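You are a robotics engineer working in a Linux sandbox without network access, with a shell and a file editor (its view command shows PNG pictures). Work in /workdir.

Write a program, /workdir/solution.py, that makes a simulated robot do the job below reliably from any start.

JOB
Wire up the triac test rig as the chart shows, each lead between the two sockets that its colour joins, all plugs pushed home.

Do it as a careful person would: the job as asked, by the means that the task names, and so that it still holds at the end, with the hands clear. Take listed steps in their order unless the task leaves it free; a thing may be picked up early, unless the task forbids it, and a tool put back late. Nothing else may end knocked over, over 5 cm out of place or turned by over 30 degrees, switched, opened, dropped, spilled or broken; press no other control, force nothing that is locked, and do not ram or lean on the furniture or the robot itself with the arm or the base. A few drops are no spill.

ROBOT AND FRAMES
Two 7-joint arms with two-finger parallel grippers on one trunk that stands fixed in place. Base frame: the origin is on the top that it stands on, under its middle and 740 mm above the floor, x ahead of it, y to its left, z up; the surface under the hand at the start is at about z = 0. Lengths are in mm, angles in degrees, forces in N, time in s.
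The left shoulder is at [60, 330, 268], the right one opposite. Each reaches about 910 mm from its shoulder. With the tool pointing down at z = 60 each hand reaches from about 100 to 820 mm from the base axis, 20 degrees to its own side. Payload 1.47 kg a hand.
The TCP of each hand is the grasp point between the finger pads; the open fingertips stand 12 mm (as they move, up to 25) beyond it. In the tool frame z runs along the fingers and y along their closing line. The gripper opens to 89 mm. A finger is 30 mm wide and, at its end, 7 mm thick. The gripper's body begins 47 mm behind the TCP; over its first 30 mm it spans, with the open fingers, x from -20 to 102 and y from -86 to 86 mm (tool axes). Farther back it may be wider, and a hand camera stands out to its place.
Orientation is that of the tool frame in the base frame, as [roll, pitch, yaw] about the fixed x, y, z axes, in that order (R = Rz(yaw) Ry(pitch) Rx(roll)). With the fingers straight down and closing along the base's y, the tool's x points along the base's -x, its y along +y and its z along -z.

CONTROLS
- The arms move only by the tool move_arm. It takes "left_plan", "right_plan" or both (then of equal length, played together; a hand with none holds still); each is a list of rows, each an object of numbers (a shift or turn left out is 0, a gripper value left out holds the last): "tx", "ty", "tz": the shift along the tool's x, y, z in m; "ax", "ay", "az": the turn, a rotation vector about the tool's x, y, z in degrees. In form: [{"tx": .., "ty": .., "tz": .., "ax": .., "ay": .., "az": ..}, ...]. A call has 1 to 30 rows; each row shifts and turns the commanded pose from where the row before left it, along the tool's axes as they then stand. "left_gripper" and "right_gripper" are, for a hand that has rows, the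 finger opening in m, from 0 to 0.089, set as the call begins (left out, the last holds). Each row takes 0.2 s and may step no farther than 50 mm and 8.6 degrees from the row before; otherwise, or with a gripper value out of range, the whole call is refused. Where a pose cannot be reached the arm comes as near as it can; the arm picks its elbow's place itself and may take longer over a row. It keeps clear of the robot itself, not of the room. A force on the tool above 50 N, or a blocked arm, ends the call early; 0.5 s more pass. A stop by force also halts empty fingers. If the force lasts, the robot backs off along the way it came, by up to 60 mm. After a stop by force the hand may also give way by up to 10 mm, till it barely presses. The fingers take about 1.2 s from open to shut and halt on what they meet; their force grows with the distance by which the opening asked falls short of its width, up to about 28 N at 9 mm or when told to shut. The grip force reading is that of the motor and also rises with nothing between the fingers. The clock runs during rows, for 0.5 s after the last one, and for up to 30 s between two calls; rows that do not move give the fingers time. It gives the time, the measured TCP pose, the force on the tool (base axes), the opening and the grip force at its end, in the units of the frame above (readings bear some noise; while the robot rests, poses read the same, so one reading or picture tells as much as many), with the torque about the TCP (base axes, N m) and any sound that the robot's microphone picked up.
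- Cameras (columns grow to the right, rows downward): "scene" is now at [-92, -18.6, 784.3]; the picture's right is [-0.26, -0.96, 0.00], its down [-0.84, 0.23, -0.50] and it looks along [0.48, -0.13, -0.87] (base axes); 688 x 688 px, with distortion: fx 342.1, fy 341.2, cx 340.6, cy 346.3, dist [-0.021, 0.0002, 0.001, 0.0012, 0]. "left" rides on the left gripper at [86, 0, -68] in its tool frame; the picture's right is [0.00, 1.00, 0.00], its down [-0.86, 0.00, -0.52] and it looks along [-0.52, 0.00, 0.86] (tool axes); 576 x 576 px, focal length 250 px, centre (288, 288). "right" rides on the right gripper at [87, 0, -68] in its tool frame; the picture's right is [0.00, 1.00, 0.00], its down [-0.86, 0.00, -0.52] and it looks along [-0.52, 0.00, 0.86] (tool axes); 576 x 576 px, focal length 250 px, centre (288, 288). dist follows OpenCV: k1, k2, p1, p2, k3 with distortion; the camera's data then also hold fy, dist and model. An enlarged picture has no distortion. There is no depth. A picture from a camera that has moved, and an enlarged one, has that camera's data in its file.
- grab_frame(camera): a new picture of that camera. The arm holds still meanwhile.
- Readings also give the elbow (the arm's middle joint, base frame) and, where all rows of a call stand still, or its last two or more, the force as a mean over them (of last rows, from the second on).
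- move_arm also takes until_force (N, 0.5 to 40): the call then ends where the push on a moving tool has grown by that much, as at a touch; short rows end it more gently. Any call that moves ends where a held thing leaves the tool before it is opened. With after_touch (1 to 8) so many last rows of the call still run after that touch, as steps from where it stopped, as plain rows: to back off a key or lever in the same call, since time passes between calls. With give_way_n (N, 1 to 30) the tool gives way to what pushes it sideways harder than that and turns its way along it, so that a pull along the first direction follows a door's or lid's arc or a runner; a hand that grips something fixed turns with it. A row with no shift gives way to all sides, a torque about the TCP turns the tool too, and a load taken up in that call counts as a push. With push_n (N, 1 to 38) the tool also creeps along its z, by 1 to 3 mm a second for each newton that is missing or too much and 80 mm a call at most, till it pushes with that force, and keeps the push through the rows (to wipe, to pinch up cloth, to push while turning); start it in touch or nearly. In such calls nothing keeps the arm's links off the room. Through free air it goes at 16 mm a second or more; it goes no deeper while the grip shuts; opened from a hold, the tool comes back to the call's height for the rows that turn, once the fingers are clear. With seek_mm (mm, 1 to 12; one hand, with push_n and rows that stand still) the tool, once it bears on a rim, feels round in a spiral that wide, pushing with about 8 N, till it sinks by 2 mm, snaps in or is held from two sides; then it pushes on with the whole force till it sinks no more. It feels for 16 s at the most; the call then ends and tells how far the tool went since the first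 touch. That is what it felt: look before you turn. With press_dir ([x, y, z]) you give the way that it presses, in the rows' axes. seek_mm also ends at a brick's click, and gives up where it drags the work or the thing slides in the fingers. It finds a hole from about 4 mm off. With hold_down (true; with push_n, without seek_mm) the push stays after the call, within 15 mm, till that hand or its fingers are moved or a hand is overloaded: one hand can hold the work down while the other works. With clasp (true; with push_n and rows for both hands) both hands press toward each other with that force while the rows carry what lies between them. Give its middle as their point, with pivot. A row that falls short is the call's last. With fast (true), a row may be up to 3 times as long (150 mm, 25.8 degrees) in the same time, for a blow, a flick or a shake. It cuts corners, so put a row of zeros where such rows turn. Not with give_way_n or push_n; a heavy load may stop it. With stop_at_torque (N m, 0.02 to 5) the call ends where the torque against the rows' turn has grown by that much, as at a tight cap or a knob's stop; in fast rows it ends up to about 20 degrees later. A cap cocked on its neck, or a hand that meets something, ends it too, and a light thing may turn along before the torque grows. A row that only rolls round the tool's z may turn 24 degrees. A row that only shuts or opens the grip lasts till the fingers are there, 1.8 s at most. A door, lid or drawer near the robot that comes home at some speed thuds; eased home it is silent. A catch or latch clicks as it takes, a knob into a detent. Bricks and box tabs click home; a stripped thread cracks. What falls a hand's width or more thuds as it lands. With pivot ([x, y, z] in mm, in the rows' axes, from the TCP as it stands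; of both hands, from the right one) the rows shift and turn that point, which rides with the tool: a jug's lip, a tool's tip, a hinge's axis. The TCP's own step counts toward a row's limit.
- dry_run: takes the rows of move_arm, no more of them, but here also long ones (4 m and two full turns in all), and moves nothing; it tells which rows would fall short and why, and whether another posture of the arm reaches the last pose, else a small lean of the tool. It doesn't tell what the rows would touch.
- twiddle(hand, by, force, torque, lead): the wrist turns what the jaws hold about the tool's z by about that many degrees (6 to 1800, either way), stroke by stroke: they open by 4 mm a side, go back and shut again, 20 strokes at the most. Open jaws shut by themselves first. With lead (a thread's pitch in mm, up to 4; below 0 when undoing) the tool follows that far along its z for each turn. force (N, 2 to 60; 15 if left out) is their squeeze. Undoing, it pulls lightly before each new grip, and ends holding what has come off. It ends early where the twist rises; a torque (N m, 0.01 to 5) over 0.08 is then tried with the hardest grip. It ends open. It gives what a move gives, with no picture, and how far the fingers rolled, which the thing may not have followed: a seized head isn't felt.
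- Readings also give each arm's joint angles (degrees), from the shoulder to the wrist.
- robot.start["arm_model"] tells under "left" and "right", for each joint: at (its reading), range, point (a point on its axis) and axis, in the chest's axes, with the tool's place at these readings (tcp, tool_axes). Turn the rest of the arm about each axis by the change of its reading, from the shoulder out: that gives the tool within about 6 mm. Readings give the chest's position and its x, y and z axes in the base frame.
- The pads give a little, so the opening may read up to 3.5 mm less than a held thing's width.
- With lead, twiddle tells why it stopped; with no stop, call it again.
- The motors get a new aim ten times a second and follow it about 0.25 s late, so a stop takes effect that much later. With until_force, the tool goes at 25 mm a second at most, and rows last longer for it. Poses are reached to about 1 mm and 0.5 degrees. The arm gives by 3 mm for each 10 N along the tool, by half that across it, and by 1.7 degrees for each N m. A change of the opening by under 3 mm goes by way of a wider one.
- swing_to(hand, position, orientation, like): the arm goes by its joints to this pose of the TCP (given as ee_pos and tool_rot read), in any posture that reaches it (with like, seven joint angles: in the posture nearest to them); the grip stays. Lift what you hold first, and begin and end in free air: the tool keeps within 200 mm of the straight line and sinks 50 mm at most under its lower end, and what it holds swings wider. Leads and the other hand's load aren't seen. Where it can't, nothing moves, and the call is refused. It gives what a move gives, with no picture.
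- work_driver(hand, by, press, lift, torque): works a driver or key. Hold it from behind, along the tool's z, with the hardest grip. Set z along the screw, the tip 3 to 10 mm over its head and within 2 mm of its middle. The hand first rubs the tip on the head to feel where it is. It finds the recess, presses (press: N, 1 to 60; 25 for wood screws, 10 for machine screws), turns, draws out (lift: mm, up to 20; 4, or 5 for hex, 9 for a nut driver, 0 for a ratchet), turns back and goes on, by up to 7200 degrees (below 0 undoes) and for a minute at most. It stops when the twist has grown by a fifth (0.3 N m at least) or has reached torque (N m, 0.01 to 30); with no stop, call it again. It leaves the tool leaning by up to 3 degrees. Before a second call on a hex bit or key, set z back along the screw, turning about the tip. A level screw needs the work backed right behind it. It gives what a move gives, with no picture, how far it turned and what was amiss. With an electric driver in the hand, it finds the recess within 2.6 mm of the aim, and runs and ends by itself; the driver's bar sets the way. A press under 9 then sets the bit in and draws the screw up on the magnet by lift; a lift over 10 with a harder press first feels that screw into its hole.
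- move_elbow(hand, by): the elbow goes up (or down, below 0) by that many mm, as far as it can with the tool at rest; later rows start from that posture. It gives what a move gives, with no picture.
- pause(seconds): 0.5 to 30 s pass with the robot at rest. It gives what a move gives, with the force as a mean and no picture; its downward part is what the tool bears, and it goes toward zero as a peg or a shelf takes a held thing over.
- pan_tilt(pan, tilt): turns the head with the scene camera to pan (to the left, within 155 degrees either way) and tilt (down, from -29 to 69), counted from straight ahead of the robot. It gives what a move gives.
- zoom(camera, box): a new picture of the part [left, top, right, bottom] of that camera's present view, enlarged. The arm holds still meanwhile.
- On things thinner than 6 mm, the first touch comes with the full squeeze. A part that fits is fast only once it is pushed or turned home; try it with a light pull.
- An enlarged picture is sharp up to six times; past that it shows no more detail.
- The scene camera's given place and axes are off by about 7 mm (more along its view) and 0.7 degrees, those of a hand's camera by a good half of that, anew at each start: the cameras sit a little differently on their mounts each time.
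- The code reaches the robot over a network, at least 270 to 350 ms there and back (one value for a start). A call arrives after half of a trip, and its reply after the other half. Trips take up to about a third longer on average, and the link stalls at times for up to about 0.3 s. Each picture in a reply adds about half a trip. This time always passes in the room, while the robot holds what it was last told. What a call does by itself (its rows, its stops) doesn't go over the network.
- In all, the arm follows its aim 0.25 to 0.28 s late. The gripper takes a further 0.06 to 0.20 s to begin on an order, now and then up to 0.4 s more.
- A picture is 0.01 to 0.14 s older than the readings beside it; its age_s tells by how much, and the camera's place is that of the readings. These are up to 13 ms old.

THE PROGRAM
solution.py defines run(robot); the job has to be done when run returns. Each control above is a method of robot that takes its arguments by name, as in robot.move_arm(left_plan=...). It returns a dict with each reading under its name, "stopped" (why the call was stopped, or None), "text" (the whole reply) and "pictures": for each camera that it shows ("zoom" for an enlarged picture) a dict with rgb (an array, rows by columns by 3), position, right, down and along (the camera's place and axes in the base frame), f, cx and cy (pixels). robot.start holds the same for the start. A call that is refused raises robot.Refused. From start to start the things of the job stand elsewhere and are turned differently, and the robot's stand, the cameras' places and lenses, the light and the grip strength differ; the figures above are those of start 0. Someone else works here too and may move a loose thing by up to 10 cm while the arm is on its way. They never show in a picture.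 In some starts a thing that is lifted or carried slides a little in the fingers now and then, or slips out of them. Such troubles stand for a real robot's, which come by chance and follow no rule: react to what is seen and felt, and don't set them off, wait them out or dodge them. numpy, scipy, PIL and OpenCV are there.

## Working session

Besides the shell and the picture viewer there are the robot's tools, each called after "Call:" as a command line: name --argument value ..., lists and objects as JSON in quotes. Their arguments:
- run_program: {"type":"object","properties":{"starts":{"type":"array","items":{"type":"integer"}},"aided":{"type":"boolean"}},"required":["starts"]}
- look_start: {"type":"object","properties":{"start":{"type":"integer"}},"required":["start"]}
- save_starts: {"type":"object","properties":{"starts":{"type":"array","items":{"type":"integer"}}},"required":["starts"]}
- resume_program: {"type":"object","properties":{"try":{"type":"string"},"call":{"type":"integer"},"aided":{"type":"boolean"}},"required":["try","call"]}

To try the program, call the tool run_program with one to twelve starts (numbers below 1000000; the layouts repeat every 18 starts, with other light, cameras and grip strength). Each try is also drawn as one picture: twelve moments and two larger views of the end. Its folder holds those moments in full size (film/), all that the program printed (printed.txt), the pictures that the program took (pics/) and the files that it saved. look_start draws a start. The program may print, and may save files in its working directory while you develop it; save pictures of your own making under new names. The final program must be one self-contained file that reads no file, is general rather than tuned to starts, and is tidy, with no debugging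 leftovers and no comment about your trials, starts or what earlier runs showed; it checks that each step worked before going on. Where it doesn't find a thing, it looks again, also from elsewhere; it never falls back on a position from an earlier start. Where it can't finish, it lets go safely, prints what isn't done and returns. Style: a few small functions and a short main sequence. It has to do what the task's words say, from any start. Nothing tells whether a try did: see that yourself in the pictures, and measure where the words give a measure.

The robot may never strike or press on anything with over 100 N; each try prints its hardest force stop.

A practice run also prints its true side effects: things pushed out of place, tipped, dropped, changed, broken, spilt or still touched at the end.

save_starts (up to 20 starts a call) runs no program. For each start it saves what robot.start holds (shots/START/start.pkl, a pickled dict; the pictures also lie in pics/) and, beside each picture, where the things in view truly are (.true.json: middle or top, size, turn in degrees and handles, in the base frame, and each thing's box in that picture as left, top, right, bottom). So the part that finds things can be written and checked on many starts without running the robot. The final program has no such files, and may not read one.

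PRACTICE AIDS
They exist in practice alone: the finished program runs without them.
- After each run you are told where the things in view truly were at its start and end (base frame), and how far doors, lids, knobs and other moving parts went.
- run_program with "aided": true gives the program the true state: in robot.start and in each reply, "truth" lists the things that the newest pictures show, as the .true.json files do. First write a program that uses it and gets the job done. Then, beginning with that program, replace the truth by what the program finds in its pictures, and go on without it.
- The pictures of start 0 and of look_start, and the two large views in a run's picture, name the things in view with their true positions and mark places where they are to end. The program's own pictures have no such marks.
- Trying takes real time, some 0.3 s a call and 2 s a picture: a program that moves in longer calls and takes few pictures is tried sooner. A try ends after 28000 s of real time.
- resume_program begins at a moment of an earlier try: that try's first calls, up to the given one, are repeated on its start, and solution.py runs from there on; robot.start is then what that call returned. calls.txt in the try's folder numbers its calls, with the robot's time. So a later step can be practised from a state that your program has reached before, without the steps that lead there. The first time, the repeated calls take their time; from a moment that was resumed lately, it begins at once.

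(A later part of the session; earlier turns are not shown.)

```bash
cd /workdir; cat src/a_geom.py src/b_arm.py src/c_view.py
```

```text
"""Wire up the triac test rig as its chart shows. Lengths in mm, angles in degrees, forces in N."""
from collections import Counter, namedtuple
from contextlib import suppress
from functools import cached_property, partial
from itertools import cycle, islice, product
from operator import itemgetter

import cv2
import numpy as np
from scipy import ndimage
from scipy.optimize import least_squares, linear_sum_assignment
from scipy.spatial.transform import Rotation
from scipy.special import expit

X, Y, Z = np.eye(3)
DOWN = np.diag([-1.0, 1.0, -1.0])

Pose = namedtuple("Pose", "at axes")
Box = namedtuple("Box", "at axes half")
first_item = itemgetter(0)


class Setback(Exception):
    """A step did not work out; the caller makes things safe and tries again."""


# ---------------------------------------------------------------- geometry

def unit(v):
    return v / np.linalg.norm(v, axis=-1, keepdims=True)


def length(v):
    return float(np.linalg.norm(v))


def heading_of(v):
    return float(np.degrees(np.arctan2(v[1], v[0])))


def spin(vector):
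    """Rotation matrix of a rotation vector in radians."""
    return cv2.Rodrigues(np.asarray(vector, float))[0]


def turn(axis, degrees):
    return spin(axis * np.radians(degrees))


def twist(axes):
    """Rotation vector, in radians, of a rotation matrix."""
    return cv2.Rodrigues(axes)[0].ravel()


def shifted(pose, by):
    return Pose(pose.at + by, pose.axes)


def compose(frame, pose):
    """A pose given in a frame, in the axes that the frame is given in."""
    return Pose(frame.at + frame.axes @ pose.at, frame.axes @ pose.axes)


def inverse(pose):
    return Pose(-pose.at @ pose.axes, pose.axes.T)


def backed(pose, by):
    """A tool's pose drawn back along its fingers."""
    return shifted(pose, -by * pose.axes[:, 2])


def raised(pose, height):
    return shifted(pose, (height - pose.at[2]) * Z)


def orbited(pose, spot, axis, degrees):
    return compose(Pose(spot, turn(axis, degrees)), shifted(pose, -spot))


def in_step(ways, step, swing=8.0):
    """Fill in ways of equally many poses with straight lines, in equally many steps of at most step mm."""
    paths = [way[:1] for way in ways]
    for goals in list(zip(*ways))[1:]:
        moves = [(goal.at - path[-1].at, twist(path[-1].axes.T @ goal.axes)) for path, goal in zip(paths, goals)]
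        n = int(max(max(length(shift) / step, np.degrees(length(roll)) / swing) for shift, roll in moves)) + 1
        for path, (shift, roll) in zip(paths, moves):
            at, axes = path[-1]
            path += [Pose(at + shift * k / n, axes @ spin(roll * k / n)) for k in range(1, n + 1)]
    return paths


def rows_along(path):
    """The rows of move_arm that lead from each pose to the next."""
    steps = [np.r_[(b.at - a.at) @ a.axes / 1000, np.degrees(twist(a.axes.T @ b.axes))] for a, b in zip(path, path[1:])]
    return [dict(zip(("tx", "ty", "tz", "ax", "ay", "az"), step.tolist())) for step in steps]


def gaps(points, boxes):
    """Signed distance of each point to the nearest box."""
    nearest = np.full(points.shape[:-1], 1e4)
    for box in boxes:
        d = np.abs((points - box.at) @ box.axes) - box.half
        nearest = np.minimum(nearest, np.linalg.norm(np.maximum(d, 0), axis=-1) + np.minimum(d.max(-1), 0))
    return nearest


# ---------------------------------------------------------------- the robot's body

# The right arm with all joints at zero, from its shoulder; the left arm is its mirror image.
SHOULDER = np.array([60.0, -330.0, 268.0])
JOINTS = np.array([[0, 0, 0], [0, 0, 0], [0, 0, 293], [52.5, 0, 293], [-25, 0, 635.5], [-25, 0, 635.5],
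                   [-101, 0, 732.5]])
TCP = Pose(np.array([-101, 0, 882.3]), np.diag([-1.0, -1.0, 1.0]))
LOW = np.array([-172, -110, -172, 45, -172, -90, -172])
HIGH = np.array([172, 112, 172, 172, 172, 170, 172])
# Balls that cover the arm: link, x, y, z, radius.
ARM_BALLS = np.array([
    [0, 0, 0, -10, 66], [1, 0, 52, 0, 60], [1, 0, 50, 70, 58], [1, 0, 15, 140, 56], [2, 5, 0, 215, 56],
    [2, 52, -20, 293, 58], [3, 52, 15, 293, 56], [3, 52, -78, 293, 62], [3, 25, -75, 350, 54],
    [3, -20, -55, 395, 52], [3, -25, 10, 395, 54], [3, -25, -5, 465, 48], [4, -25, -8, 530, 48],
    [4, -25, -40, 585, 48], [4, -25, -45, 635, 47], [5, -25, 10, 635, 48], [5, -95, 0, 625, 50],
    [5, -101, 0, 680, 48], [6, -101, 0, 735, 44]], float)
FOREARM = 12


def hand_balls(opening):
    """Balls that cover the hand, in tool axes: x, y, z, radius."""
    balls = [(90, 0, -82, 25), (60, 0, -105, 14), (-43, 0, -92, 18), (-43, 0, -110, 18)]
    balls += [(5, y, z, 28) for y in (-27, 0, 27) for z in (-73, -105)]
    balls += [(x, y, -56, 11) for x in (-13, 23) for y in (-44, -22, 0, 22, 44)]
    for s in (-1, 1):
        y = opening / 2
        balls += [(x, s * (y + 3.5), z, 4) for x in (-11.5, 0, 11.5) for z in (22, 13)]
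        balls += [(x, s * (y + 6), z, 7) for x in (-8.5, 8.5) for z in (4, -8)]
        balls += [(0, s * (y + dy), z, 15) for dy, z in ((10, -22), (25, -33), (38, -44))]
    return np.array(balls, float)


def apart(balls, others):
    """Least gap between two sets of balls, posture by posture."""
    d = np.linalg.norm(balls[:, :, None, :3] - others[:, None, :, :3], axis=-1)
    return (d - balls[:, :, None, 3] - others[:, None, :, 3]).min()


COLUMN = np.array([(60, -330, z, 62) for z in (20, 80, 140, 200)], float)
POLE = [Box(np.array([-70.0, 0, 430]), turn(Y, -10.5), np.array([22, 22, 360])),
        Box(np.array([0.0, 0, 65]), np.eye(3), np.array([52, 40, 70]))]
CAMERA = np.array([86.0, 0, -68])
CAMERA_AXES = np.array([[0, 1, 0], [-0.857, 0, -0.516], [-0.516, 0, 0.857]])
OPEN = 26.0
REST = {"left": np.array([5.0, -25, 0, 100, 0, 105, -150]), "right": np.array([-45.0, -22, 32, 55, 12, 115, 150])}


class Arm:
    """One arm: its model, its readings and its moves."""

    def __init__(self, cell, side):
        self.cell, self.side = cell, side
        self.mirror = np.array([1, 1 if side == "right" else -1, 1])
        self.joint_axes = [Y if i % 2 else Z * self.mirror[1] for i in range(7)]
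        self.camera_fix, self.white = np.zeros(6), 1.0
        self.outward = 75 if side == "left" else 285  # the heading toward the arm's own side of the rig
        self.hold = None    # the tool's pose in the frame of the plug that it holds
        self.ready = False  # whether that hold will do for plugging in

    def read(self, name):
        return np.array(self.cell.reply[f"{self.side}_{name}"], float)

    @property
    def pose(self):
        return Pose(self.read("ee_pos"), Rotation.from_euler("xyz", self.read("tool_rot"), True).as_matrix())

    @property
    def height(self):
        return self.read("ee_pos")[2]

    @property
    def joints(self):
        return self.read("joint angles")

    @property
    def other(self):
        return self.cell.right if self is self.cell.left else self.cell.left

    @property
    def plug(self):
        return compose(self.pose, inverse(self.hold))

    def carrying(self, *plugs):
        """The tool's poses that put the held plug in these poses."""
        return [compose(plug, self.hold) for plug in plugs]

    def links(self, q):
        """Origin and axes of each link, and the tool's pose."""
        at, axes, frames = SHOULDER * self.mirror, np.eye(3), []
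        for point, axis, angle in zip(JOINTS, self.joint_axes, q):
            turned = axes @ turn(axis, angle)
            at, axes = at + (axes - turned) @ point, turned
            frames.append(Pose(at, axes))
        return frames, Pose(at + axes @ TCP.at, axes @ TCP.axes)

    def jacobian(self, frames, tool):
        axes = np.array([f.axes @ a for f, a in zip(frames, self.joint_axes)])
        levers = np.array([tool.at - f.at - f.axes @ p for f, p in zip(frames, JOINTS)]) / 1000
        return np.c_[np.cross(axes, levers), axes].T

    def solve(self, q, goal, rounds=6):
        """The posture that takes the tool to goal with the least joint motion from q, or None."""
        for _ in range(rounds):
            frames, tool = self.links(q)
            miss = np.r_[(goal.at - tool.at) / 1000, twist(goal.axes @ tool.axes.T)]
            if length(miss) < 1e-3:
                return q
            jac = self.jacobian(frames, tool)
            step = jac.T @ np.linalg.solve(jac @ jac.T + 1e-4 * np.eye(6), miss)
            q = q + np.degrees(step) * min(1.0, 0.5 / np.abs(step).max())
        return None

    def balls(self, q, opening):
        """The balls of arm and hand in a posture, in the base frame."""
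        frames, tool = self.links(q)
        arm = [frames[int(b[0])].at + frames[int(b[0])].axes @ (b[1:4] * self.mirror) for b in ARM_BALLS]
        hand = hand_balls(opening)
        return np.c_[np.r_[arm, tool.at + hand[:, :3] @ tool.axes.T], np.r_[ARM_BALLS[:, 4], hand[:, 3]]]

    def room(self, postures, opening=OPEN, beside=None):
        """The least spare room in these postures, with the other arm as it stands or in the postures beside."""
        if any(q is None or (q < LOW).any() or (q > HIGH).any() for q in postures + (beside or [])):
            return -1e3
        other = self.other
        balls = np.array([self.balls(q, opening) for q in postures])
        bodies = np.array([np.r_[other.balls(q, OPEN), COLUMN * np.r_[other.mirror, 1]] for q in beside or [other.joints]])
        own = np.concatenate([balls[:, :5], np.tile(COLUMN * np.r_[self.mirror, 1], (len(balls), 1, 1))], 1)
        spare = gaps(balls[..., :3], self.cell.obstacles()) - balls[..., 3]
        return min(spare[:, :len(ARM_BALLS)].min() - 8, apart(balls, bodies) - 20,
                   apart(balls[:, FOREARM:], own) - 15, 35 if spare.min() > 0 else spare.min())

    def follow(self, q, path):
        """The postures that the arm will pass through from q along a path; None from where it falls short."""
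        postures = []
        for goal in path:
            reached = None if q is None else self.solve(q, goal)
            q = reached if reached is not None and np.abs(reached - q).max() < 22 else None
            postures.append(q)
        return postures

    def swivels(self):
        """Chains of postures that move the elbow and leave the tool where it is, the shortest first."""
        yield [self.joints]
        idle = np.linalg.svd(self.jacobian(*self.links(self.joints)))[2][-1]
        chains = [([self.joints], 30 * idle), ([self.joints], -30 * idle)]
        for chain, step in chains:
            q = self.solve(chain[-1] + step, self.pose)
            if len(chain) < 5 and self.room([q]) > 0:
                chains.append((chain + [q], 30 * unit(q - chain[-1])))
                yield chain + [q]

    def track(self, path, opening, beside):
        """How to move the elbow so that the tool can follow a path, and the postures on that path; or None."""
        for chain in self.swivels():
            postures = self.follow(chain[-1], path[1:])
            if self.room(postures, opening, beside) > 0:
                return chain[1:], postures
        return None

    def can_go(self, way):
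        """Whether the tool could go this way if the other arm were out of it."""
        return bool(self.track(*in_step([[self.pose] + way], 25), OPEN - 2, [REST[self.other.side]]))

    def postures(self, goal):
        """Postures that reach goal with room to spare, the most comfortable first."""
        reach = (goal.at - 250 * goal.axes[:, 2]) * self.mirror - SHOULDER
        upright = turn(Z, heading_of(reach)) @ turn(Y, length(reach[:2]) / 8 - 50)
        found = []
        for swivel in (1, -12, 12, -24, 24, -40, 40):
            shoulder = Rotation.from_matrix(turn(unit(reach), swivel) @ upright).as_euler("ZYZ", True)
            q = np.r_[shoulder if abs(shoulder[2]) < 90 else shoulder * [1, -1, 1] + [180, 0, 180], 105, 0, 70, 0]
            rest = self.links(q)[1].axes.T @ goal.axes
            q[6] = self.mirror[1] * np.degrees(np.arctan2(rest[1, 0] - rest[0, 1], rest[0, 0] + rest[1, 1]))
            q = self.solve(q, goal, 30)
            if q is not None:
                q = (q + 180) % 360 - 180
                room = self.room([q])
                if room > 0:
                    found.append((0.8 * abs(q[2]) + abs(q[4]) / 2 + 3 * max(abs(q[6]) - 150, 0) - 4 * min(room, 15), q))
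        return [q for _, q in sorted(found, key=first_item)]

    def entries(self, way, opening=OPEN):
        """The postures at the first of these poses from which the arm can go on through the others."""
        path, = in_step([way], 25)
        return (q for q in self.postures(way[0])
                if self.room(self.follow(q, path), opening) > 0 and any(self.routes([q])))

    def can_swing(self, start, goal):
        return self.room(list(np.linspace(start, goal, 14)[1:])) > min(0, self.room([start]) - 1)

    def routes(self, postures, detours=()):
        """Ways to swing to one of the postures: straight there or, with an empty hand, by way of rest or a detour."""
        for vias, q in product([[]] if self.hold else [[], [REST[self.side]], *detours], postures):
            stops = [self.joints, *vias, q]
            if all(map(self.can_swing, stops, stops[1:])):
                yield stops[1:]

    def swing(self, postures, detours=()):
        """Go by the joints to the first of the postures that can be reached."""
        if not any(all(map(self.swing_to, stops)) for stops in self.routes(postures, detours)):
            raise Setback(f"the {self.side} arm finds no way")

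    def swing_to(self, q):
        return np.abs(q - self.joints).max() < 2 or self.take_posture(self.links(q)[1], q)

    def take_posture(self, goal, q):
        angles = Rotation.from_matrix(goal.axes).as_euler("xyz", True)
        with suppress(Setback):
            return not self.cell.call("swing_to", hand=self.side, position=goal.at.tolist(),
                                      orientation=angles.tolist(), like=q.tolist())["stopped"]
        return False

    def relax(self):
        """After a push or a pull: let later moves start from where the tool is, not from where it was aiming."""
        self.take_posture(self.pose, self.joints)

    def rest(self):
        guesses = (self.joints + REST[self.side]) / 2 + self.cell.chance.normal(0, 30, (120, 7))
        self.swing([REST[self.side]], [[q] for q in guesses if self.links(q)[1].at[2] > 300])

    def reach(self, goals):
        """Swing to the first of the tool's poses that can be reached, if possible with the wrist far from its stop."""
        cramped = []
        for postures in map(self.postures, goals):
            cramped += [q for q in postures if abs(q[6]) >= 155]
            with suppress(Setback):
                return self.swing([q for q in postures if abs(q[6]) < 155])
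        return self.swing(cramped)

    def play(self, rows, **options):
        return self.cell.play({self: rows}, **options)

    def move(self, *way, **options):
        return self.cell.move({self: list(way)}, **options)

    def press(self, rows, force, **options):
        self.play([{}] * rows, push_n=force, press_dir=(-Z @ self.pose.axes).tolist(), **options)
        self.relax()

    def grip(self, opening):
        self.play([{}], **{f"{self.side}_gripper": opening / 1000})

    def holds(self):
        return 2.5 < self.read("opening") < 30 and self.read("gripper_force") > 10

    def snap(self, spot, half):
        """A picture from the hand's camera, enlarged to half mm round a spot."""
        self.play([{}])
        at, axes = self.pose
        eye = dict(zip(("right", "down", "along"), CAMERA_AXES @ axes.T), position=at + axes @ CAMERA,
                   f=250.0, cx=288, cy=288)
        picture = self.cell.zoom(self.side, View(eye, self.camera_fix), 576, spot, half)
        return View(picture, self.camera_fix, white=self.white)


def looking(spot, distance, yaws=(0, 30, -30, 60), leans=(0, 15, -15, 30), tilt=0):
    """Poses of the tool that have the spot in the middle of the camera's free view."""
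    for lean, yaw in product(leans, yaws):
        axes = turn(Z, yaw) @ turn(Y, lean) @ turn(X, tilt) @ DOWN
        yield Pose(spot - axes @ (CAMERA + distance * np.array([-0.17, 0, 0.98])), axes)


# ---------------------------------------------------------------- pictures

# Hues are log(red / green) and log(blue / green), with the rig's panel taken as white.
HUES = {"red": (0.96, 0.01), "yellow": (0.21, -1.24), "green": (-0.82, -0.51), "blue": (-0.45, 0.64),
        "purple": (0.54, 0.86)}
BLACK_HUE, TABLE_HUE = np.array([-0.02, 0.06]), np.array([-0.15, 0.15])
COLOURS = [*HUES, "black"]


class View:
    """A picture with its camera; fix is the camera's error, as a shift and a turn in its own axes."""

    def __init__(self, picture, fix=np.zeros(6), on_hand=True, white=1.0):
        self.picture, self.on_hand, self.white = picture, on_hand, white
        self.f, self.middle = picture["f"], np.array([picture["cx"], picture["cy"]]) - 0.5
        self.correct(fix)

    def correct(self, fix):
        axes = np.array([self.picture[k] for k in ("right", "down", "along")], float).T
        self.at, self.axes = self.picture["position"] + axes @ fix[:3], axes @ spin(np.radians(fix[3:]))

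    def slopes(self, points):
        d = (points - self.at) @ self.axes
        return d[..., :2] / np.maximum(d[..., 2:], 1.0)

    def sees(self, points):
        """Whether the points are in the picture and clear of the hand's own fingers."""
        slopes = self.slopes(points)
        pixels = slopes * self.f + self.middle
        inside = ((pixels > 1) & (pixels < self.picture["rgb"].shape[0] - 2)).all(-1)
        return inside & (slopes[..., 1] < 0.06) if self.on_hand else inside

    def sample(self, image, points):
        """The image's values at points given as rows by columns by 3."""
        pixels = (self.slopes(points) * self.f + self.middle).astype(np.float32)
        return cv2.remap(image, pixels, None, cv2.INTER_LINEAR, borderMode=cv2.BORDER_REPLICATE)

    def colours(self, points):
        return self.sample(self.picture["rgb"], points).astype(np.float32)

    @cached_property
    def likeness(self):
        """How much each pixel looks like each lead's colour and like the table, from 0 to 1."""
        rgb = cv2.GaussianBlur(self.picture["rgb"].astype(np.float32), (0, 0), 0.9) / self.white + 0.01
        hue = np.log(rgb[..., ::2] / rgb[..., 1:2])
        maps = {"table": ramp(np.linalg.norm(hue - TABLE_HUE, axis=-1), 0.14, 0.07)}
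        tint = hue - TABLE_HUE / 2
        strength = np.linalg.norm(tint, axis=-1)
        for colour, pure in HUES.items():
            pure = pure - TABLE_HUE / 2
            along = tint @ unit(pure)
            maps[colour] = ramp(along / length(pure), 0.25, 0.65) * ramp(along / (strength + 1e-6), 0.82, 0.92)
        bright = rgb.max(-1)
        around = cv2.morphologyEx(bright, cv2.MORPH_CLOSE, np.ones((int(40 * self.f / self.at[2]) | 1,) * 2, np.uint8))
        bluish = np.maximum((hue - BLACK_HUE) @ unit(TABLE_HUE - BLACK_HUE), 0)
        maps["black"] = ramp(bright / around + 1.6 * bluish, 0.7, 0.52) * ramp(strength, 0.33, 0.23)
        maps["table"] *= 1 - maps["black"]
        return {name: image.astype(np.float32) for name, image in maps.items()}

    def like(self, name, points):
        return self.sample(self.likeness[name], points) * self.sees(points)


def ramp(value, zero, one):
    return np.clip((value - zero) / (one - zero), 0, 1)


def sheet(middle, up, left, half, pitch):
    """Points over a flat patch, laid out like a picture of it."""
    rows, columns = (np.arange(h, -h, -pitch) for h in half)
    return middle + rows[:, None, None] * up + columns[None, :, None] * left


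def disc(diameter):
    n = int(diameter) | 1
    return cv2.getStructuringElement(cv2.MORPH_ELLIPSE, (n, n))


def round_marks(view, points, diameter):
    """The middles of the round dark or coloured marks on a pale flat patch."""
    pitch = length(points[0, 1] - points[0, 0])
    size = diameter / pitch
    grey = cv2.GaussianBlur(view.colours(points).min(-1), (0, 0), 0.6 / pitch)
    paper = cv2.morphologyEx(grey, cv2.MORPH_CLOSE, np.ones((int(size * 1.7) | 1,) * 2, np.uint8))
    ink = ndimage.binary_fill_holes(grey < 0.62 * paper) if diameter < 20 else grey < 0.62 * paper
    ink = cv2.morphologyEx((ink & view.sees(points)).astype(np.uint8), cv2.MORPH_OPEN, disc(size * 0.6))
    _, _, stats, middles = cv2.connectedComponentsWithStats(ink)
    good = (np.abs(np.log(stats[:, 2:4] / size)) < 0.35).all(1)
    down, across = points[1, 0] - points[0, 0], points[0, 1] - points[0, 0]
    return points[0, 0] + middles[good, 1:] * down + middles[good, :1] * across


def two_rows(marks, up, left, pitch):
    """The twelve marks that stand like the sockets, the back row first and from the left; or None."""
    terms = np.array([(1, row, column) for row in (0, 1) for column in range(6)], float)
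    best, least = None, 0.08 * pitch
    for first, last in product(marks, marks):
        step = (last - first) / 5
        if not (0.8 < length(step) / pitch < 1.25 and -step @ left > 0.7 * length(step)):
            continue
        back = np.cross(np.cross(up, left), step)
        chosen = terms @ [first, -1.95 * back, step]
        for _ in range(2):
            found = marks[np.linalg.norm(chosen[:, None] - marks, axis=-1).argmin(1)]
            chosen = terms @ np.linalg.lstsq(terms, found, rcond=None)[0]
        miss = np.linalg.norm(chosen - found, axis=1).max()
        if miss < least and 1.6 < length(found[6] - found[0]) / length(step) < 2.3:
            best, least = found, miss
    return best
```

```bash
cd /workdir; cat src/d_cell.py src/e_plug.py
```

```text
# ---------------------------------------------------------------- the work place

PANEL = 48.0
SOCKETS = np.array([(u, v, 0.0) for u in (35, -40) for v in (95, 57, 19, -19, -57, -95)])
PROUD = 2.2  # a plug that stands so much too high in its socket is not home
CHART_LEAN, CHART_ROWS = 30.0, np.repeat([163.5, 88.5], 6)
CELL = 2.0
FLOOR = sheet(np.array([370.0, -130, 2]), X, Y, (350, 640), CELL)


class Cell:
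    """The robot and all that it has learnt about its work place."""

    def __init__(self, robot):
        self.robot, self.reply = robot, robot.start
        self.arms = self.left, self.right = Arm(self, "left"), Arm(self, "right")
        self.head = robot.start["pictures"]["scene"]
        self.wall, self.rig, self.chart = -1e3, None, None
        self.landmark = None  # the head's first view of the rig, and the rig's pose as that view has it
        self.drift = Pose(np.zeros(3), np.eye(3))  # how the rig has moved since, in its own axes
        self.wiring = {}   # colour: its two sockets, the left one first
        self.seats = {}    # socket: the pose, on the rig, in which a plug was pushed into it
        self.plugged = {}  # socket: how far the plug in it stands above home
        self.heard = ""
        self.hints = {colour: [] for colour in COLOURS}
        self.covered = np.ones(FLOOR.shape[:2], bool)
        self.chance, self.setbacks = np.random.default_rng(0), 0

    def call(self, name, **arguments):
        try:
            self.reply = {**self.reply, **getattr(self.robot, name)(**arguments)}
        except self.robot.Refused as why:
            raise Setback(f"{name} was refused: {why}") from why
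        self.heard += "".join(line for line in self.reply["text"].splitlines() if "heard" in line)
        return self.reply

    def play(self, plans, **options):
        """Run each arm's rows and tell whether they ran to their end; a stop that was not asked for is a setback."""
        for k in range(0, max(map(len, plans.values())), 30):
            part = {f"{arm.side}_plan": rows[k:k + 30] for arm, rows in plans.items()}
            stopped = self.call("move_arm", **part, **options)["stopped"]
            if stopped and not options:
                raise Setback(stopped)
            if stopped:
                return False
        return True

    def move(self, ways, step=36.0, **options):
        """Move the tools together along straight lines, easing into the last poses."""
        paths = in_step([[arm.pose] + way for arm, way in ways.items()], step)
        ends = in_step([path[-2:] for path in paths], step / 2.5, 4)
        return self.play({arm: rows_along(path[:-2] + end) + [{}] for arm, path, end in zip(ways, paths, ends)}, **options)

    def make_room(self, ways, opening=OPEN):
        """Tell whether the tools can go these ways together, and move the elbows if that is what it takes."""
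        chains, beside = {}, [REST["right" if next(iter(ways)) is self.left else "left"]] if len(ways) > 1 else None
        for arm, path in zip(ways, in_step([[arm.pose] + way for arm, way in ways.items()], 25)):
            found = arm.track(path, opening, beside)
            if not found:
                return False
            chains[arm], beside = found
        return all(arm.swing_to(q) for arm in ways for q in chains[arm])

    def zoom(self, camera, view, size, spot, half):
        ring = spot + half * np.array([turn(Z, angle) @ X for angle in range(0, 360, 30)])
        pixels = np.clip(view.slopes(ring) * view.f + view.middle, 0, size)
        reach = max(np.ptp(pixels, axis=0).max() / 2, size / 12)
        middle = np.clip((pixels.min(0) + pixels.max(0)) / 2, reach, size - reach)
        box = np.rint(np.r_[middle - reach, middle + reach]).astype(int).tolist()
        return self.call("zoom", camera=camera, box=box)["pictures"]["zoom"]

    def head_view(self, spot, half):
        return View(self.zoom("scene", View(self.head), len(self.head["rgb"]), spot, half), on_hand=False)

    def whim(self):
        """A random cost that grows with a lead's setbacks, so that a try that failed is not simply repeated."""
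        return self.chance.normal(0, 10 * min(self.setbacks, 3))

    def on_rig(self, points):
        return self.rig.at + np.asarray(points, float) @ self.rig.axes.T

    def socket(self, number):
        return self.on_rig(SOCKETS[number])

    def empty(self, colour):
        return [number for number in self.wiring[colour] if number not in self.plugged]

    def unfinished(self, colour):
        """The lead's sockets that have no plug, or one that stands too high."""
        return [number for number in self.wiring[colour] if self.plugged.get(number, np.inf) > PROUD]

    def obstacles(self):
        big = np.full(3, 2000.0)
        boxes = [Box(at, np.eye(3), big) for at in (-2000 * Z, (self.wall - 2000) * Y, 2720 * X)] + POLE
        if self.rig:
            parts = [((0, 0, -24), (106, 121, 24)), ((90, 0, 0), (16, 121, 13)), ((-82, -38, 0), (14, 24, 13))]
            parts += [(SOCKETS[number], half) for number in self.plugged for half in ((7, 7, 28), (3, 3, 36))]
            boxes += [Box(self.on_rig(at), self.rig.axes, np.array(half)) for at, half in parts]
        return boxes + [self.chart] * bool(self.chart)


def rest(cell):
    for arm in cell.arms:
        arm.rest()


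def find_wall(view):
    """Where the table ends at the wall on the right: the sharpest step from bluish to pale."""
    points = sheet(np.array([350.0, -600, 0]), X, Y, (250, 230), 2.0)
    colours = view.colours(points) + 4
    blueness = np.ma.array(np.log(colours[..., 2] / colours[..., 0]), mask=~view.sees(points))
    steps = np.ma.convolve(np.ma.median(blueness, 0), np.repeat([-1.0, 1.0], 8), "same")
    return points[0, 10 + steps[10:-10].argmax(), 1]


def see_sockets(view, middle, half, pitch):
    return two_rows(round_marks(view, sheet(middle, X, Y, half, pitch), 17.5), X, Y, 38.0)


def rows_pose(marks):
    """The middle of twelve marks, and level axes with y along their rows."""
    left = SOCKETS[:, 1] @ marks
    return Pose(marks.mean(0), turn(Z, np.degrees(np.arctan2(-left[0], left[1]))))


def panel_white(cell, view):
    return np.median(view.colours(sheet(cell.rig.at, X, Y, (60, 100), 4)), (0, 1))


def calibrate(sightings, rig, rig_known):
    """Fit a camera's error, and the rig's pose unless it is known, to (view, sockets seen) pairs."""
    seen = [view.slopes(sockets) for view, sockets in sightings]

    def moved(p):
        return Pose(rig.at + np.r_[p[6:8], 0], rig.axes @ turn(Z, p[8]))

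    def misses(p):
        at, axes = moved(p)
        for view, _ in sightings:
            view.correct(p[:6])
        rays = [(view.slopes(at + SOCKETS @ axes.T) - s).ravel() / 0.001 for (view, _), s in zip(sightings, seen)]
        return np.concatenate(rays + [p[:6] / [5, 5, 12, 0.6, 0.6, 0.6], p[6:] / (0.001 if rig_known else 50)])

    fit = least_squares(misses, np.zeros(9))
    misses(fit.x)
    return fit.x[:6], moved(fit.x)


def read_chart(cell, view, dots):
    """Note where the chart stands and which two sockets each colour joins on it."""
    rays = dots - view.at
    dots = view.at + rays * ((CHART_ROWS - view.at[2]) / rays[:, 2])[:, None]
    at, axes = rows_pose(dots)
    axes = axes @ turn(Y, CHART_LEAN)
    cell.chart = Box(at + axes @ [40, -62.5, 8], axes, np.array([45, 218, 162]))
    patch = sheet(np.zeros(3), axes[:, 2], axes[:, 1], (7, 7), 1.0)
    rgb = np.array([np.median(view.colours(dot + patch), (0, 1)) for dot in dots]) / panel_white(cell, view) + 0.01
    hues = np.log(rgb[:, ::2] / rgb[:, 1:2])
    wanted = np.repeat([*HUES.values(), BLACK_HUE], 2, axis=0)
    _, sockets = linear_sum_assignment(np.linalg.norm(wanted[:, None] - hues, axis=-1) ** 2)
    for colour, pair in zip(COLOURS, sockets.reshape(6, 2).tolist()):
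        cell.wiring[colour] = sorted(pair, key=lambda number: -SOCKETS[number, 1])


def find_rig_and_chart(cell):
    """Find both with the head's camera; where that fails, turn the head and look again."""
    up = turn(Y, CHART_LEAN) @ Z
    for pan, tilt in product((-15, -30, 0), (58, 48)):
        view = cell.head_view(np.array([520.0, -100, 80]), 430)
        sockets = see_sockets(view, np.array([380.0, -160, PANEL]), (220, 340), 1.0)
        dots = two_rows(round_marks(view, sheet(np.array([590.0, -100, 125]), up, Y, (260, 420), 1.5), 24), up, Y, 45)
        if sockets is not None and dots is not None:
            cell.rig = compose(rows_pose(sockets), Pose(-SOCKETS.mean(0), np.eye(3)))
            cell.landmark, cell.drift = (view, cell.rig), Pose(np.zeros(3), np.eye(3))
            return read_chart(cell, view, dots)
        cell.call("pan_tilt", pan=pan, tilt=tilt)
        cell.head = cell.call("grab_frame", camera="scene")["pictures"]["scene"]
    raise Setback("the rig and its chart are not to be seen")


def panel_print(view, rig, margin, pitch):
    """The dark marks on the rig's panel and a margin round it, as seen from straight above."""
    grey = np.log(view.colours(sheet(rig.at, *rig.axes.T[:2], (100 + margin, 118 + margin), pitch)).max(-1) + 20)
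    fine, coarse = (cv2.GaussianBlur(grey, (0, 0), blur / pitch) for blur in (1.5, 12))
    return fine - coarse


def track_rig(cell):
    """Match the panel against the head's first view of it and update the rig's pose; tells whether it has moved."""
    view, (first, start) = cell.head_view(cell.rig.at, 260), cell.landmark
    rig = before = compose(start, cell.drift)
    for pitch, margin, angles in ((2.0, 120, range(-30, 31, 3)), (0.5, 5, np.arange(-2, 2.1, 0.5))):
        poses = [Pose(rig.at, rig.axes @ turn(Z, angle)) for angle in angles]
        marks = panel_print(first, start, 0, pitch)
        scores = np.array([cv2.matchTemplate(panel_print(view, pose, margin, pitch), marks, cv2.TM_CCOEFF_NORMED)
                           for pose in poses])
        k, row, column = np.unravel_index(scores.argmax(), scores.shape)
        rig = shifted(poses[k], poses[k].axes @ [margin - row * pitch, margin - column * pitch, 0])
    step = compose(inverse(before), rig)
    if scores.max() < 0.35 or max(length(compose(step, Pose(at, np.eye(3))).at - at) for at in SOCKETS) < 2:
        return False
    cell.rig, cell.drift = compose(cell.rig, step), compose(cell.drift, step)
    return True


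def adjust_camera(cell, arm):
    """See the sockets from several sides: that tells the camera's error and, the first time, the rig's exact pose."""
    sightings, spot = [], cell.rig.at
    arm.other.rest()
    for poses in (looking(spot, 330, tilt=20), looking(spot, 190), looking(spot, 280, tilt=-22),
                  looking(spot, 280, (90, 60, 30, 0), (35, 25))):
        with suppress(Setback):
            arm.reach(poses)
            view = arm.snap(spot, 130)
            sockets = see_sockets(view, spot, (110, 150), 0.5)
            sightings += [(view, sockets)] * (sockets is not None)
    if len(sightings) < 2:
        raise Setback(f"the {arm.side} camera does not see the sockets")
    arm.camera_fix, cell.rig = calibrate(sightings, cell.rig, rig_known=arm is cell.right)
    arm.white = panel_white(cell, sightings[0][0])


# ---------------------------------------------------------------- plugs

# A plug's pose: the middle of its body, x along the pin, y and z square to its sides.
SHOULDER_X = 14.0
# Body, relief and the start of the cable as rounded boxes: middle, half sizes, rounding.
PLUG_PARTS = [(0.3 * X, np.array([11.5, 4, 4]), 2.0), (-14 * X, 1.5 * X, 3.1), (-19 * X, 2 * X, 2.3),
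              (-24 * X, 3 * X, 1.7)]
CROSS = 28 * np.array([X, -X, Y, -Y])
PITCH = 1.5
Fit = namedtuple("Fit", "pose spread cost")


def plug_pose(at, heading, dip=0):
    return Pose(np.array(at, float), turn(Z, heading) @ turn(Y, dip))


def plug_template(heading):
    """Weights that answer to a plug's body with its cable behind it and nothing in front or beside it."""
    along, across = np.moveaxis((sheet(np.zeros(3), X, Y, (33, 33), PITCH) @ turn(Z, heading))[..., :2], -1, 0)
    across = np.abs(across)
    zones = [(1.0, (np.abs(along) < 13) & (across < 5)),
             (0.25, (np.abs(along + 21) < 6) & (across < 2.2)),
             (-0.4, (np.abs(along) < 14) & (np.abs(across - 12) < 2.5)),
             (-0.4, (np.abs(along - 22) < 4) & (across < 6)),
             (-0.3, (np.abs(along + 24) < 4) & (np.abs(across - 8) < 2.5))]
    return sum(weight * zone / zone.sum() for weight, zone in zones).astype(np.float32)


TEMPLATES = {heading: plug_template(heading) for heading in range(-180, 180, 12)}


def plug_spots(view, colour, plane, half, within=180, least=0.72):
    """Poses in the xy plane of a frame, turned from its x by within at most, where the view may show a plug."""
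    points = sheet(plane.at, *plane.axes.T[:2], (half, half), PITCH)
    image = view.like(colour, points).astype(np.float32)
    headings = [heading for heading in TEMPLATES if abs(heading) <= within]
    scores = np.array([cv2.filter2D(image, -1, TEMPLATES[h], borderType=cv2.BORDER_CONSTANT) for h in headings])
    best = scores.max(0)
    peaks = np.argwhere((best > least) & (best == ndimage.maximum_filter(best, 11)))
    peaks = sorted(peaks.tolist(), key=lambda peak: -best[tuple(peak)])[:8]
    return [Pose(points[r, c], plane.axes @ turn(Z, headings[scores[:, r, c].argmax()])) for r, c in peaks]


def outside(plug, origin, rays):
    """How far each ray passes from the plug; below zero it hits it."""
    d = rays @ plug.axes
    j, k = [1, 2, 0], [2, 0, 1]
    width = np.hypot(d[:, j], d[:, k]) + 1e-9
    nearest = 1e3
    for middle, half, rounding in PLUG_PARTS:
        o = (origin - plug.at) @ plug.axes - middle
        miss = np.abs(o[j] * d[:, k] - o[k] * d[:, j]) - half[j] * np.abs(d[:, k]) - half[k] * np.abs(d[:, j])
        nearest = np.minimum(nearest, (miss / width).max(1) - rounding)
    return nearest


class Outline:
    """What some views show of one colour round a place, to be matched by a plug's outline."""

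    def __init__(self, views, colour, plug, margin=8):
        self.sights, self.areas = [], []
        for view in views:
            ray = unit(plug.at - view.at)
            side = unit(np.cross(ray, view.axes[:, 1]))
            points = sheet(plug.at, side, np.cross(ray, side), (36, 36), 0.8)
            rays = unit(points - view.at)
            gap = outside(plug, view.at, rays.reshape(-1, 3)).reshape(points.shape[:2])
            hidden = np.max([view.like(other, points) for other in HUES if other != colour], 0) > 0.5
            used = view.sees(points) & (gap < margin) & ~(hidden & (plug.axes[2, 0] > -0.7))
            self.sights.append((view.at, rays[used], view.like(colour, points)[used]))
            self.areas.append(0.85 * (gap < 0).sum())

    def fit(self, plug, free, soft=0.4):
        """Adjust what free names: x, y and z of the place, and the plug's roll, dip and heading."""
        chosen = np.array([name in free for name in "xyzrdh"] + [soft < 1])

        def posed(values):
            p = np.zeros(7)
            p[chosen] = values
            return Pose(plug.at + p[:3], plug.axes @ spin(np.radians(p[3:6] * [8, 3, 3]))), 0.5 + p[6] / 3

        def misses(values):
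            pose, spread = posed(values)
            return np.concatenate([expit((spread - outside(pose, origin, rays)) / soft) - seen
                                   for origin, rays, seen in self.sights] + [[(spread - 0.5) * 3]])

        result = least_squares(misses, np.zeros(chosen.sum()), max_nfev=12, ftol=2e-3)
        return Fit(*posed(result.x), 2 * result.cost)

    def match(self, fit):
        """For each view: the colour's share inside the outline less its share just outside."""
        shares = []
        for (origin, rays, seen), area in zip(self.sights, self.areas):
            gap = outside(fit.pose, origin, rays) - fit.spread
            inner, rim = gap < -0.7, (gap > 1) & (gap < 4)
            shares.append(seen[inner].sum() / max(inner.sum(), area, 1) - seen[rim].sum() / max(rim.sum(), 1))
        return shares


def rough_plug(views, colour, plug, depths, free):
    """A plug's pose, roughly, from where the first view shows it and how far along that ray the second one puts it."""
    ray = unit(plug.at - views[0].at)
    inner = sheet(plug.at, *plug.axes.T[:2], (13, 5), 2.0)
    depth = max(depths, key=lambda depth: views[1].like(colour, inner + depth * ray).mean() - abs(depth) / 500)
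    plug = shifted(plug, depth * ray)
    return Outline(views, colour, plug).fit(plug, free, 1.0).pose


def looks_wired(views, colour, plug):
    """Whether a thin cable of the plug's colour leaves its tail."""
    tail = sheet(plug.at - 25 * plug.axes[:, 0], *plug.axes.T[:2], (5, 8), 1.0)
    return any(view.like(colour, tail).max(1).mean() > 0.4 for view in views)
```

```bash
cd /workdir; cat src/f_look.py src/g_pick.py
```

```text
# ---------------------------------------------------------------- looking for plugs that lie about

Lying = namedtuple("Lying", "pose views crowding")
SIGHT = 190.0


def stations(cell):
    """Places to look at that together cover the table within reach."""
    x, y, _ = cell.rig.at
    side = max(cell.wall + 130, y - 260)
    places = [(280, side), (480, side), (180, cell.wall + 150), (x - 160, y), (260, y + 250), (260, 240),
              (460, y + 260), (x, y), (480, 240), (140, 100), (x + 150, y), (330, 380)]
    return [np.array([*place, 0.0]) for place in places]


def note_floor(cell, views):
    """Keep where the views show bare table."""
    seen = np.any([view.sees(FLOOR) for view in views], 0)
    cell.covered[seen] = np.all([view.like("table", FLOOR) < 0.4 for view in views], 0)[seen]


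def bareness(view, plug):
    """How much bare table the view shows round what may be a plug."""
    return view.like("table", sheet(plug.at, *plug.axes.T[:2], (30, 24), 3)).mean()


def glance(cell, spot):
    """Look down at a place with the nearer hand and note what may be plugs there. Gives the arm and its view."""
    for arm in cell.arms[::1 if spot[1] > min(cell.rig.at[1] - 30, -200) else -1]:
        with suppress(Setback):
            arm.other.rest()
            arm.reach(looking(spot, 330))
            view = arm.snap(spot, SIGHT)
            note_floor(cell, [view])
            for colour in filter(cell.empty, COLOURS):
                spots = plug_spots(view, colour, plug_pose([*spot[:2], 6], 0), SIGHT + 60)
                hints = [(bareness(view, plug) * looks_wired([view], colour, plug), plug) for plug in spots]
                hints += [hint for hint in cell.hints[colour] if not view.sees(hint[1].at + CROSS).all()]
                cell.hints[colour] = sorted(hints, key=lambda hint: -hint[0])
            return arm, view
    raise Setback("no hand can look there")


def settle(cell, colour, views, plug):
    """The lying plug that fits the views near a pose, taken as flat unless it clearly is not; or None."""
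    outline = Outline(views, colour, plug)
    fit = outline.fit(plug, "xyzdh")
    at, axes = fit.pose
    flat = outline.fit(plug_pose([*at[:2], 6 + PANEL * (at[2] > PANEL - 10)], heading_of(axes[:, 0])), "xyh")
    sunk = at[2] - 10 * abs(axes[2, 0]) < 4.5
    fit = flat if sunk or flat.cost < fit.cost + 7 * len(views) else fit
    at, axes = fit.pose
    if min(outline.match(fit)) < 0.72 or gaps(at, cell.obstacles()) < 0 or not looks_wired(views, colour, fit.pose):
        return None
    beside = sheet(at, *axes.T[:2], (14, 18), 1.0)[:, np.r_[:8, 29:36]]
    crowding = np.mean(np.min([np.max([view.like(c, beside) for c in COLOURS], 0) for view in views], 0))
    return Lying(fit.pose, views, crowding)


def inspect(cell, colour, spot):
    """The loose plugs of a colour near a place, measured from two sides, the freest first."""
    arm, first = glance(cell, spot)
    hints = [plug for _, plug in cell.hints[colour] if first.sees(plug.at + CROSS).all()]
    if not hints:
        return []
    at, axes = min(hints, key=lambda plug: length(plug.at - spot))
    away = -np.sign(axes[:, 1] @ (at - cell.rig.at))
    arm.reach(orbited(shifted(arm.pose, (at - spot) * [1, 1, 0]), at, axis, angle * away)
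              for axis in axes.T[:2] for angle in (22, -22, 14, -14))
    views = [first, arm.snap(at, SIGHT - 40)]
    note_floor(cell, views)
    plugs = []
    for hint in hints:
        if views[1].sees(hint.at + CROSS).all():
            plug = settle(cell, colour, views, rough_plug(views, colour, hint, range(0, -95, -3), "xyzh"))
            if plug and all(length(plug.pose.at - other.pose.at) > 9 for other in plugs):
                plugs.append(plug)
    return sorted(plugs, key=lambda plug: plug.crowding)


def search(cell, colour):
    """The loose plugs of a colour, find by find: from where they were last seen, then from everywhere."""
    tried = []
    while True:
        likely = [plug.at * [1, 1, 0] for merit, plug in cell.hints[colour] if merit > 0.3]
        doubtful = [plug.at * [1, 1, 0] for _, plug in cell.hints[colour]]
        places = [at for at in likely + stations(cell) + doubtful if all(length(at - old) > 70 for old in tried)]
        if not places:
            return
        tried.append(places[0])
        with suppress(Setback):
            yield inspect(cell, colour, places[0])


# ---------------------------------------------------------------- picking a lead up

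Pick = namedtuple("Pick", "plug hold opening posture")
LUMP = 18.0
CLEAR, HIGH_UP = 385.0, 530.0  # tool heights at which a lead's free end clears the table, and all that stands on it
# Ways to take a lying plug, each with its cost.
SKEWS = {0: 0, 20: 20, -20: 20, 35: 40, -35: 40}
LEANS = {0: 0, 25: 4, -20: 6, 45: 10, 58: 14}
SHIFTS = {0: 0, -9: 8, 8: 8, -18: 24}
OPENINGS = {OPEN: 0, 19.0: 12}


def steep_hold(skew, lean, flip, shift, lift):
    """The tool's pose in a lying plug's frame, leaning toward the cable, with the pads lift above the plug's bed."""
    axes = turn(Z, skew) @ turn(Y, -lean) @ turn(Z, 180 + flip) @ DOWN
    tips = np.array([shift, 0, lift - 6 + 15 * abs(np.sin(np.radians(lean)))])
    return Pose(tips - 25.5 * axes[:, 2], axes)


def lumps_but(cell, plug):
    """A function that tells how far points are from what covers the table, leaving out cables and this plug."""
    covered = cell.covered & (gaps(FLOOR, [Box(plug.at * [1, 1, 0], plug.axes, np.array([22, 10, 30]))]) > 0)
    lumps = cv2.morphologyEx(covered.astype(np.uint8), cv2.MORPH_OPEN, disc(5))
    distances = cv2.distanceTransform(1 - lumps, cv2.DIST_L2, 5) * CELL

    def gap(points):
        level = ndimage.map_coordinates(distances, ((FLOOR[0, 0] - points)[:, :2] / CELL).T, order=1)
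        return np.hypot(level, np.maximum(points[:, 2] - LUMP, 0))

    return gap


def hand_room(tool, opening, gap):
    """The hand's least distance from something; gap tells the distance of points from that."""
    balls = hand_balls(opening)
    return (gap(tool.at + balls[:, :3] @ tool.axes.T) - balls[:, 3]).min()


def grasps(cell, plug):
    """For each way to turn the hand, the best hold on a plug, with its cost. Touching loose things costs much."""
    fixed, lumps = partial(gaps, boxes=cell.obstacles()), lumps_but(cell, plug.pose)
    for skew, lean, flip in product(SKEWS, LEANS, (0, 180)):
        choices = []
        for shift, opening in product(SHIFTS, OPENINGS):
            hold = steep_hold(skew, lean, flip, shift, 4.5 if plug.crowding > 0.02 else 2.0)
            tool, wide = compose(plug.pose, hold), opening + 0.4 * abs(skew) * (1 + abs(shift) / 20)
            if hand_room(tool, wide, fixed) > 0:
                overlap = max(-hand_room(tool, wide, lumps), 0)
                cost = SHIFTS[shift] + OPENINGS[opening] + 100 * bool(overlap) + 20 * overlap + cell.whim()
                choices.append((cost + SKEWS[skew] + LEANS[lean] + 30 * plug.crowding, Pick(plug, hold, wide, None)))
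        yield from sorted(choices, key=first_item)[:1]


def hoisting(tool):
    """Straight up till the lead hangs free, then higher and toward the middle."""
    inward = (MEETING - tool.at) * [0.3, 0.3, 0]
    return [raised(tool, max(CLEAR, tool.at[2])), raised(shifted(tool, inward), HIGH_UP)]


def plan_pick(arm, picks):
    """The first of the picks that this arm can reach and hoist, with the posture to start from; or None."""
    for pick in picks:
        grasp = compose(pick.plug.pose, pick.hold)
        way = [shifted(backed(grasp, 90), 70 * Z), backed(grasp, 90), grasp, *hoisting(grasp)]
        for q in arm.entries(way, pick.opening):
            return pick._replace(posture=q)
    return None


def take(cell, arm, colour, pick):
    """Check from close by that the plug still lies there, and grip it."""
    arm.grip(pick.opening)
    arm.swing([pick.posture])
    arm.move(backed(compose(pick.plug.pose, pick.hold), 90))
    plug = settle(cell, colour, pick.plug.views + [arm.snap(pick.plug.pose.at, 50)], pick.plug.pose)
    if not plug:
        raise Setback("the plug is no longer where it was seen")
    grasp = compose(plug.pose, pick.hold)
    arm.move(backed(grasp, 22))
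    if not arm.move(grasp, until_force=5):
        arm.move(backed(arm.pose, 1.5))
    if length(arm.pose.at - grasp.at) > 7:
        raise Setback("the fingers met something on their way to the plug")
    arm.grip(0)
    if not arm.holds():
        raise Setback("the fingers closed on nothing")
    arm.hold, arm.ready = pick.hold, False


def pick_up(cell, colour):
    """Find the lead and take it by one of its plugs."""
    track_rig(cell)
    for plugs in filter(None, search(cell, colour)):
        choices = sorted((choice for plug in plugs for choice in grasps(cell, plug)), key=first_item)
        for worst, arm in product((100, 180), cell.arms[::1 if plugs[0].pose.at[1] > -200 else -1]):
            arm.other.rest()
            pick = plan_pick(arm, [pick for cost, pick in choices if cost < worst])
            if pick:
                return take(cell, arm, colour, pick)
    raise Setback("no plug is to be seen that a hand can take")


def let_go(cell, arms, opening):
    cell.play({arm: [{}] for arm in arms}, **{f"{arm.side}_gripper": opening / 1000 for arm in arms})
    for arm in arms:
        arm.hold, arm.ready = None, False


def hoist(cell, arm):
    """Lift the lead clear of everything; if it is caught somewhere, put it back."""
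    start = arm.pose
    if not arm.move(*hoisting(start), until_force=20):
        if arm.holds() and start.at[2] < PANEL:
            arm.move(raised(start, min(arm.height, CLEAR)), shifted(start, 8 * Z), step=20)
            let_go(cell, [arm], OPEN)
        raise Setback("the lead is caught or has slipped")
```

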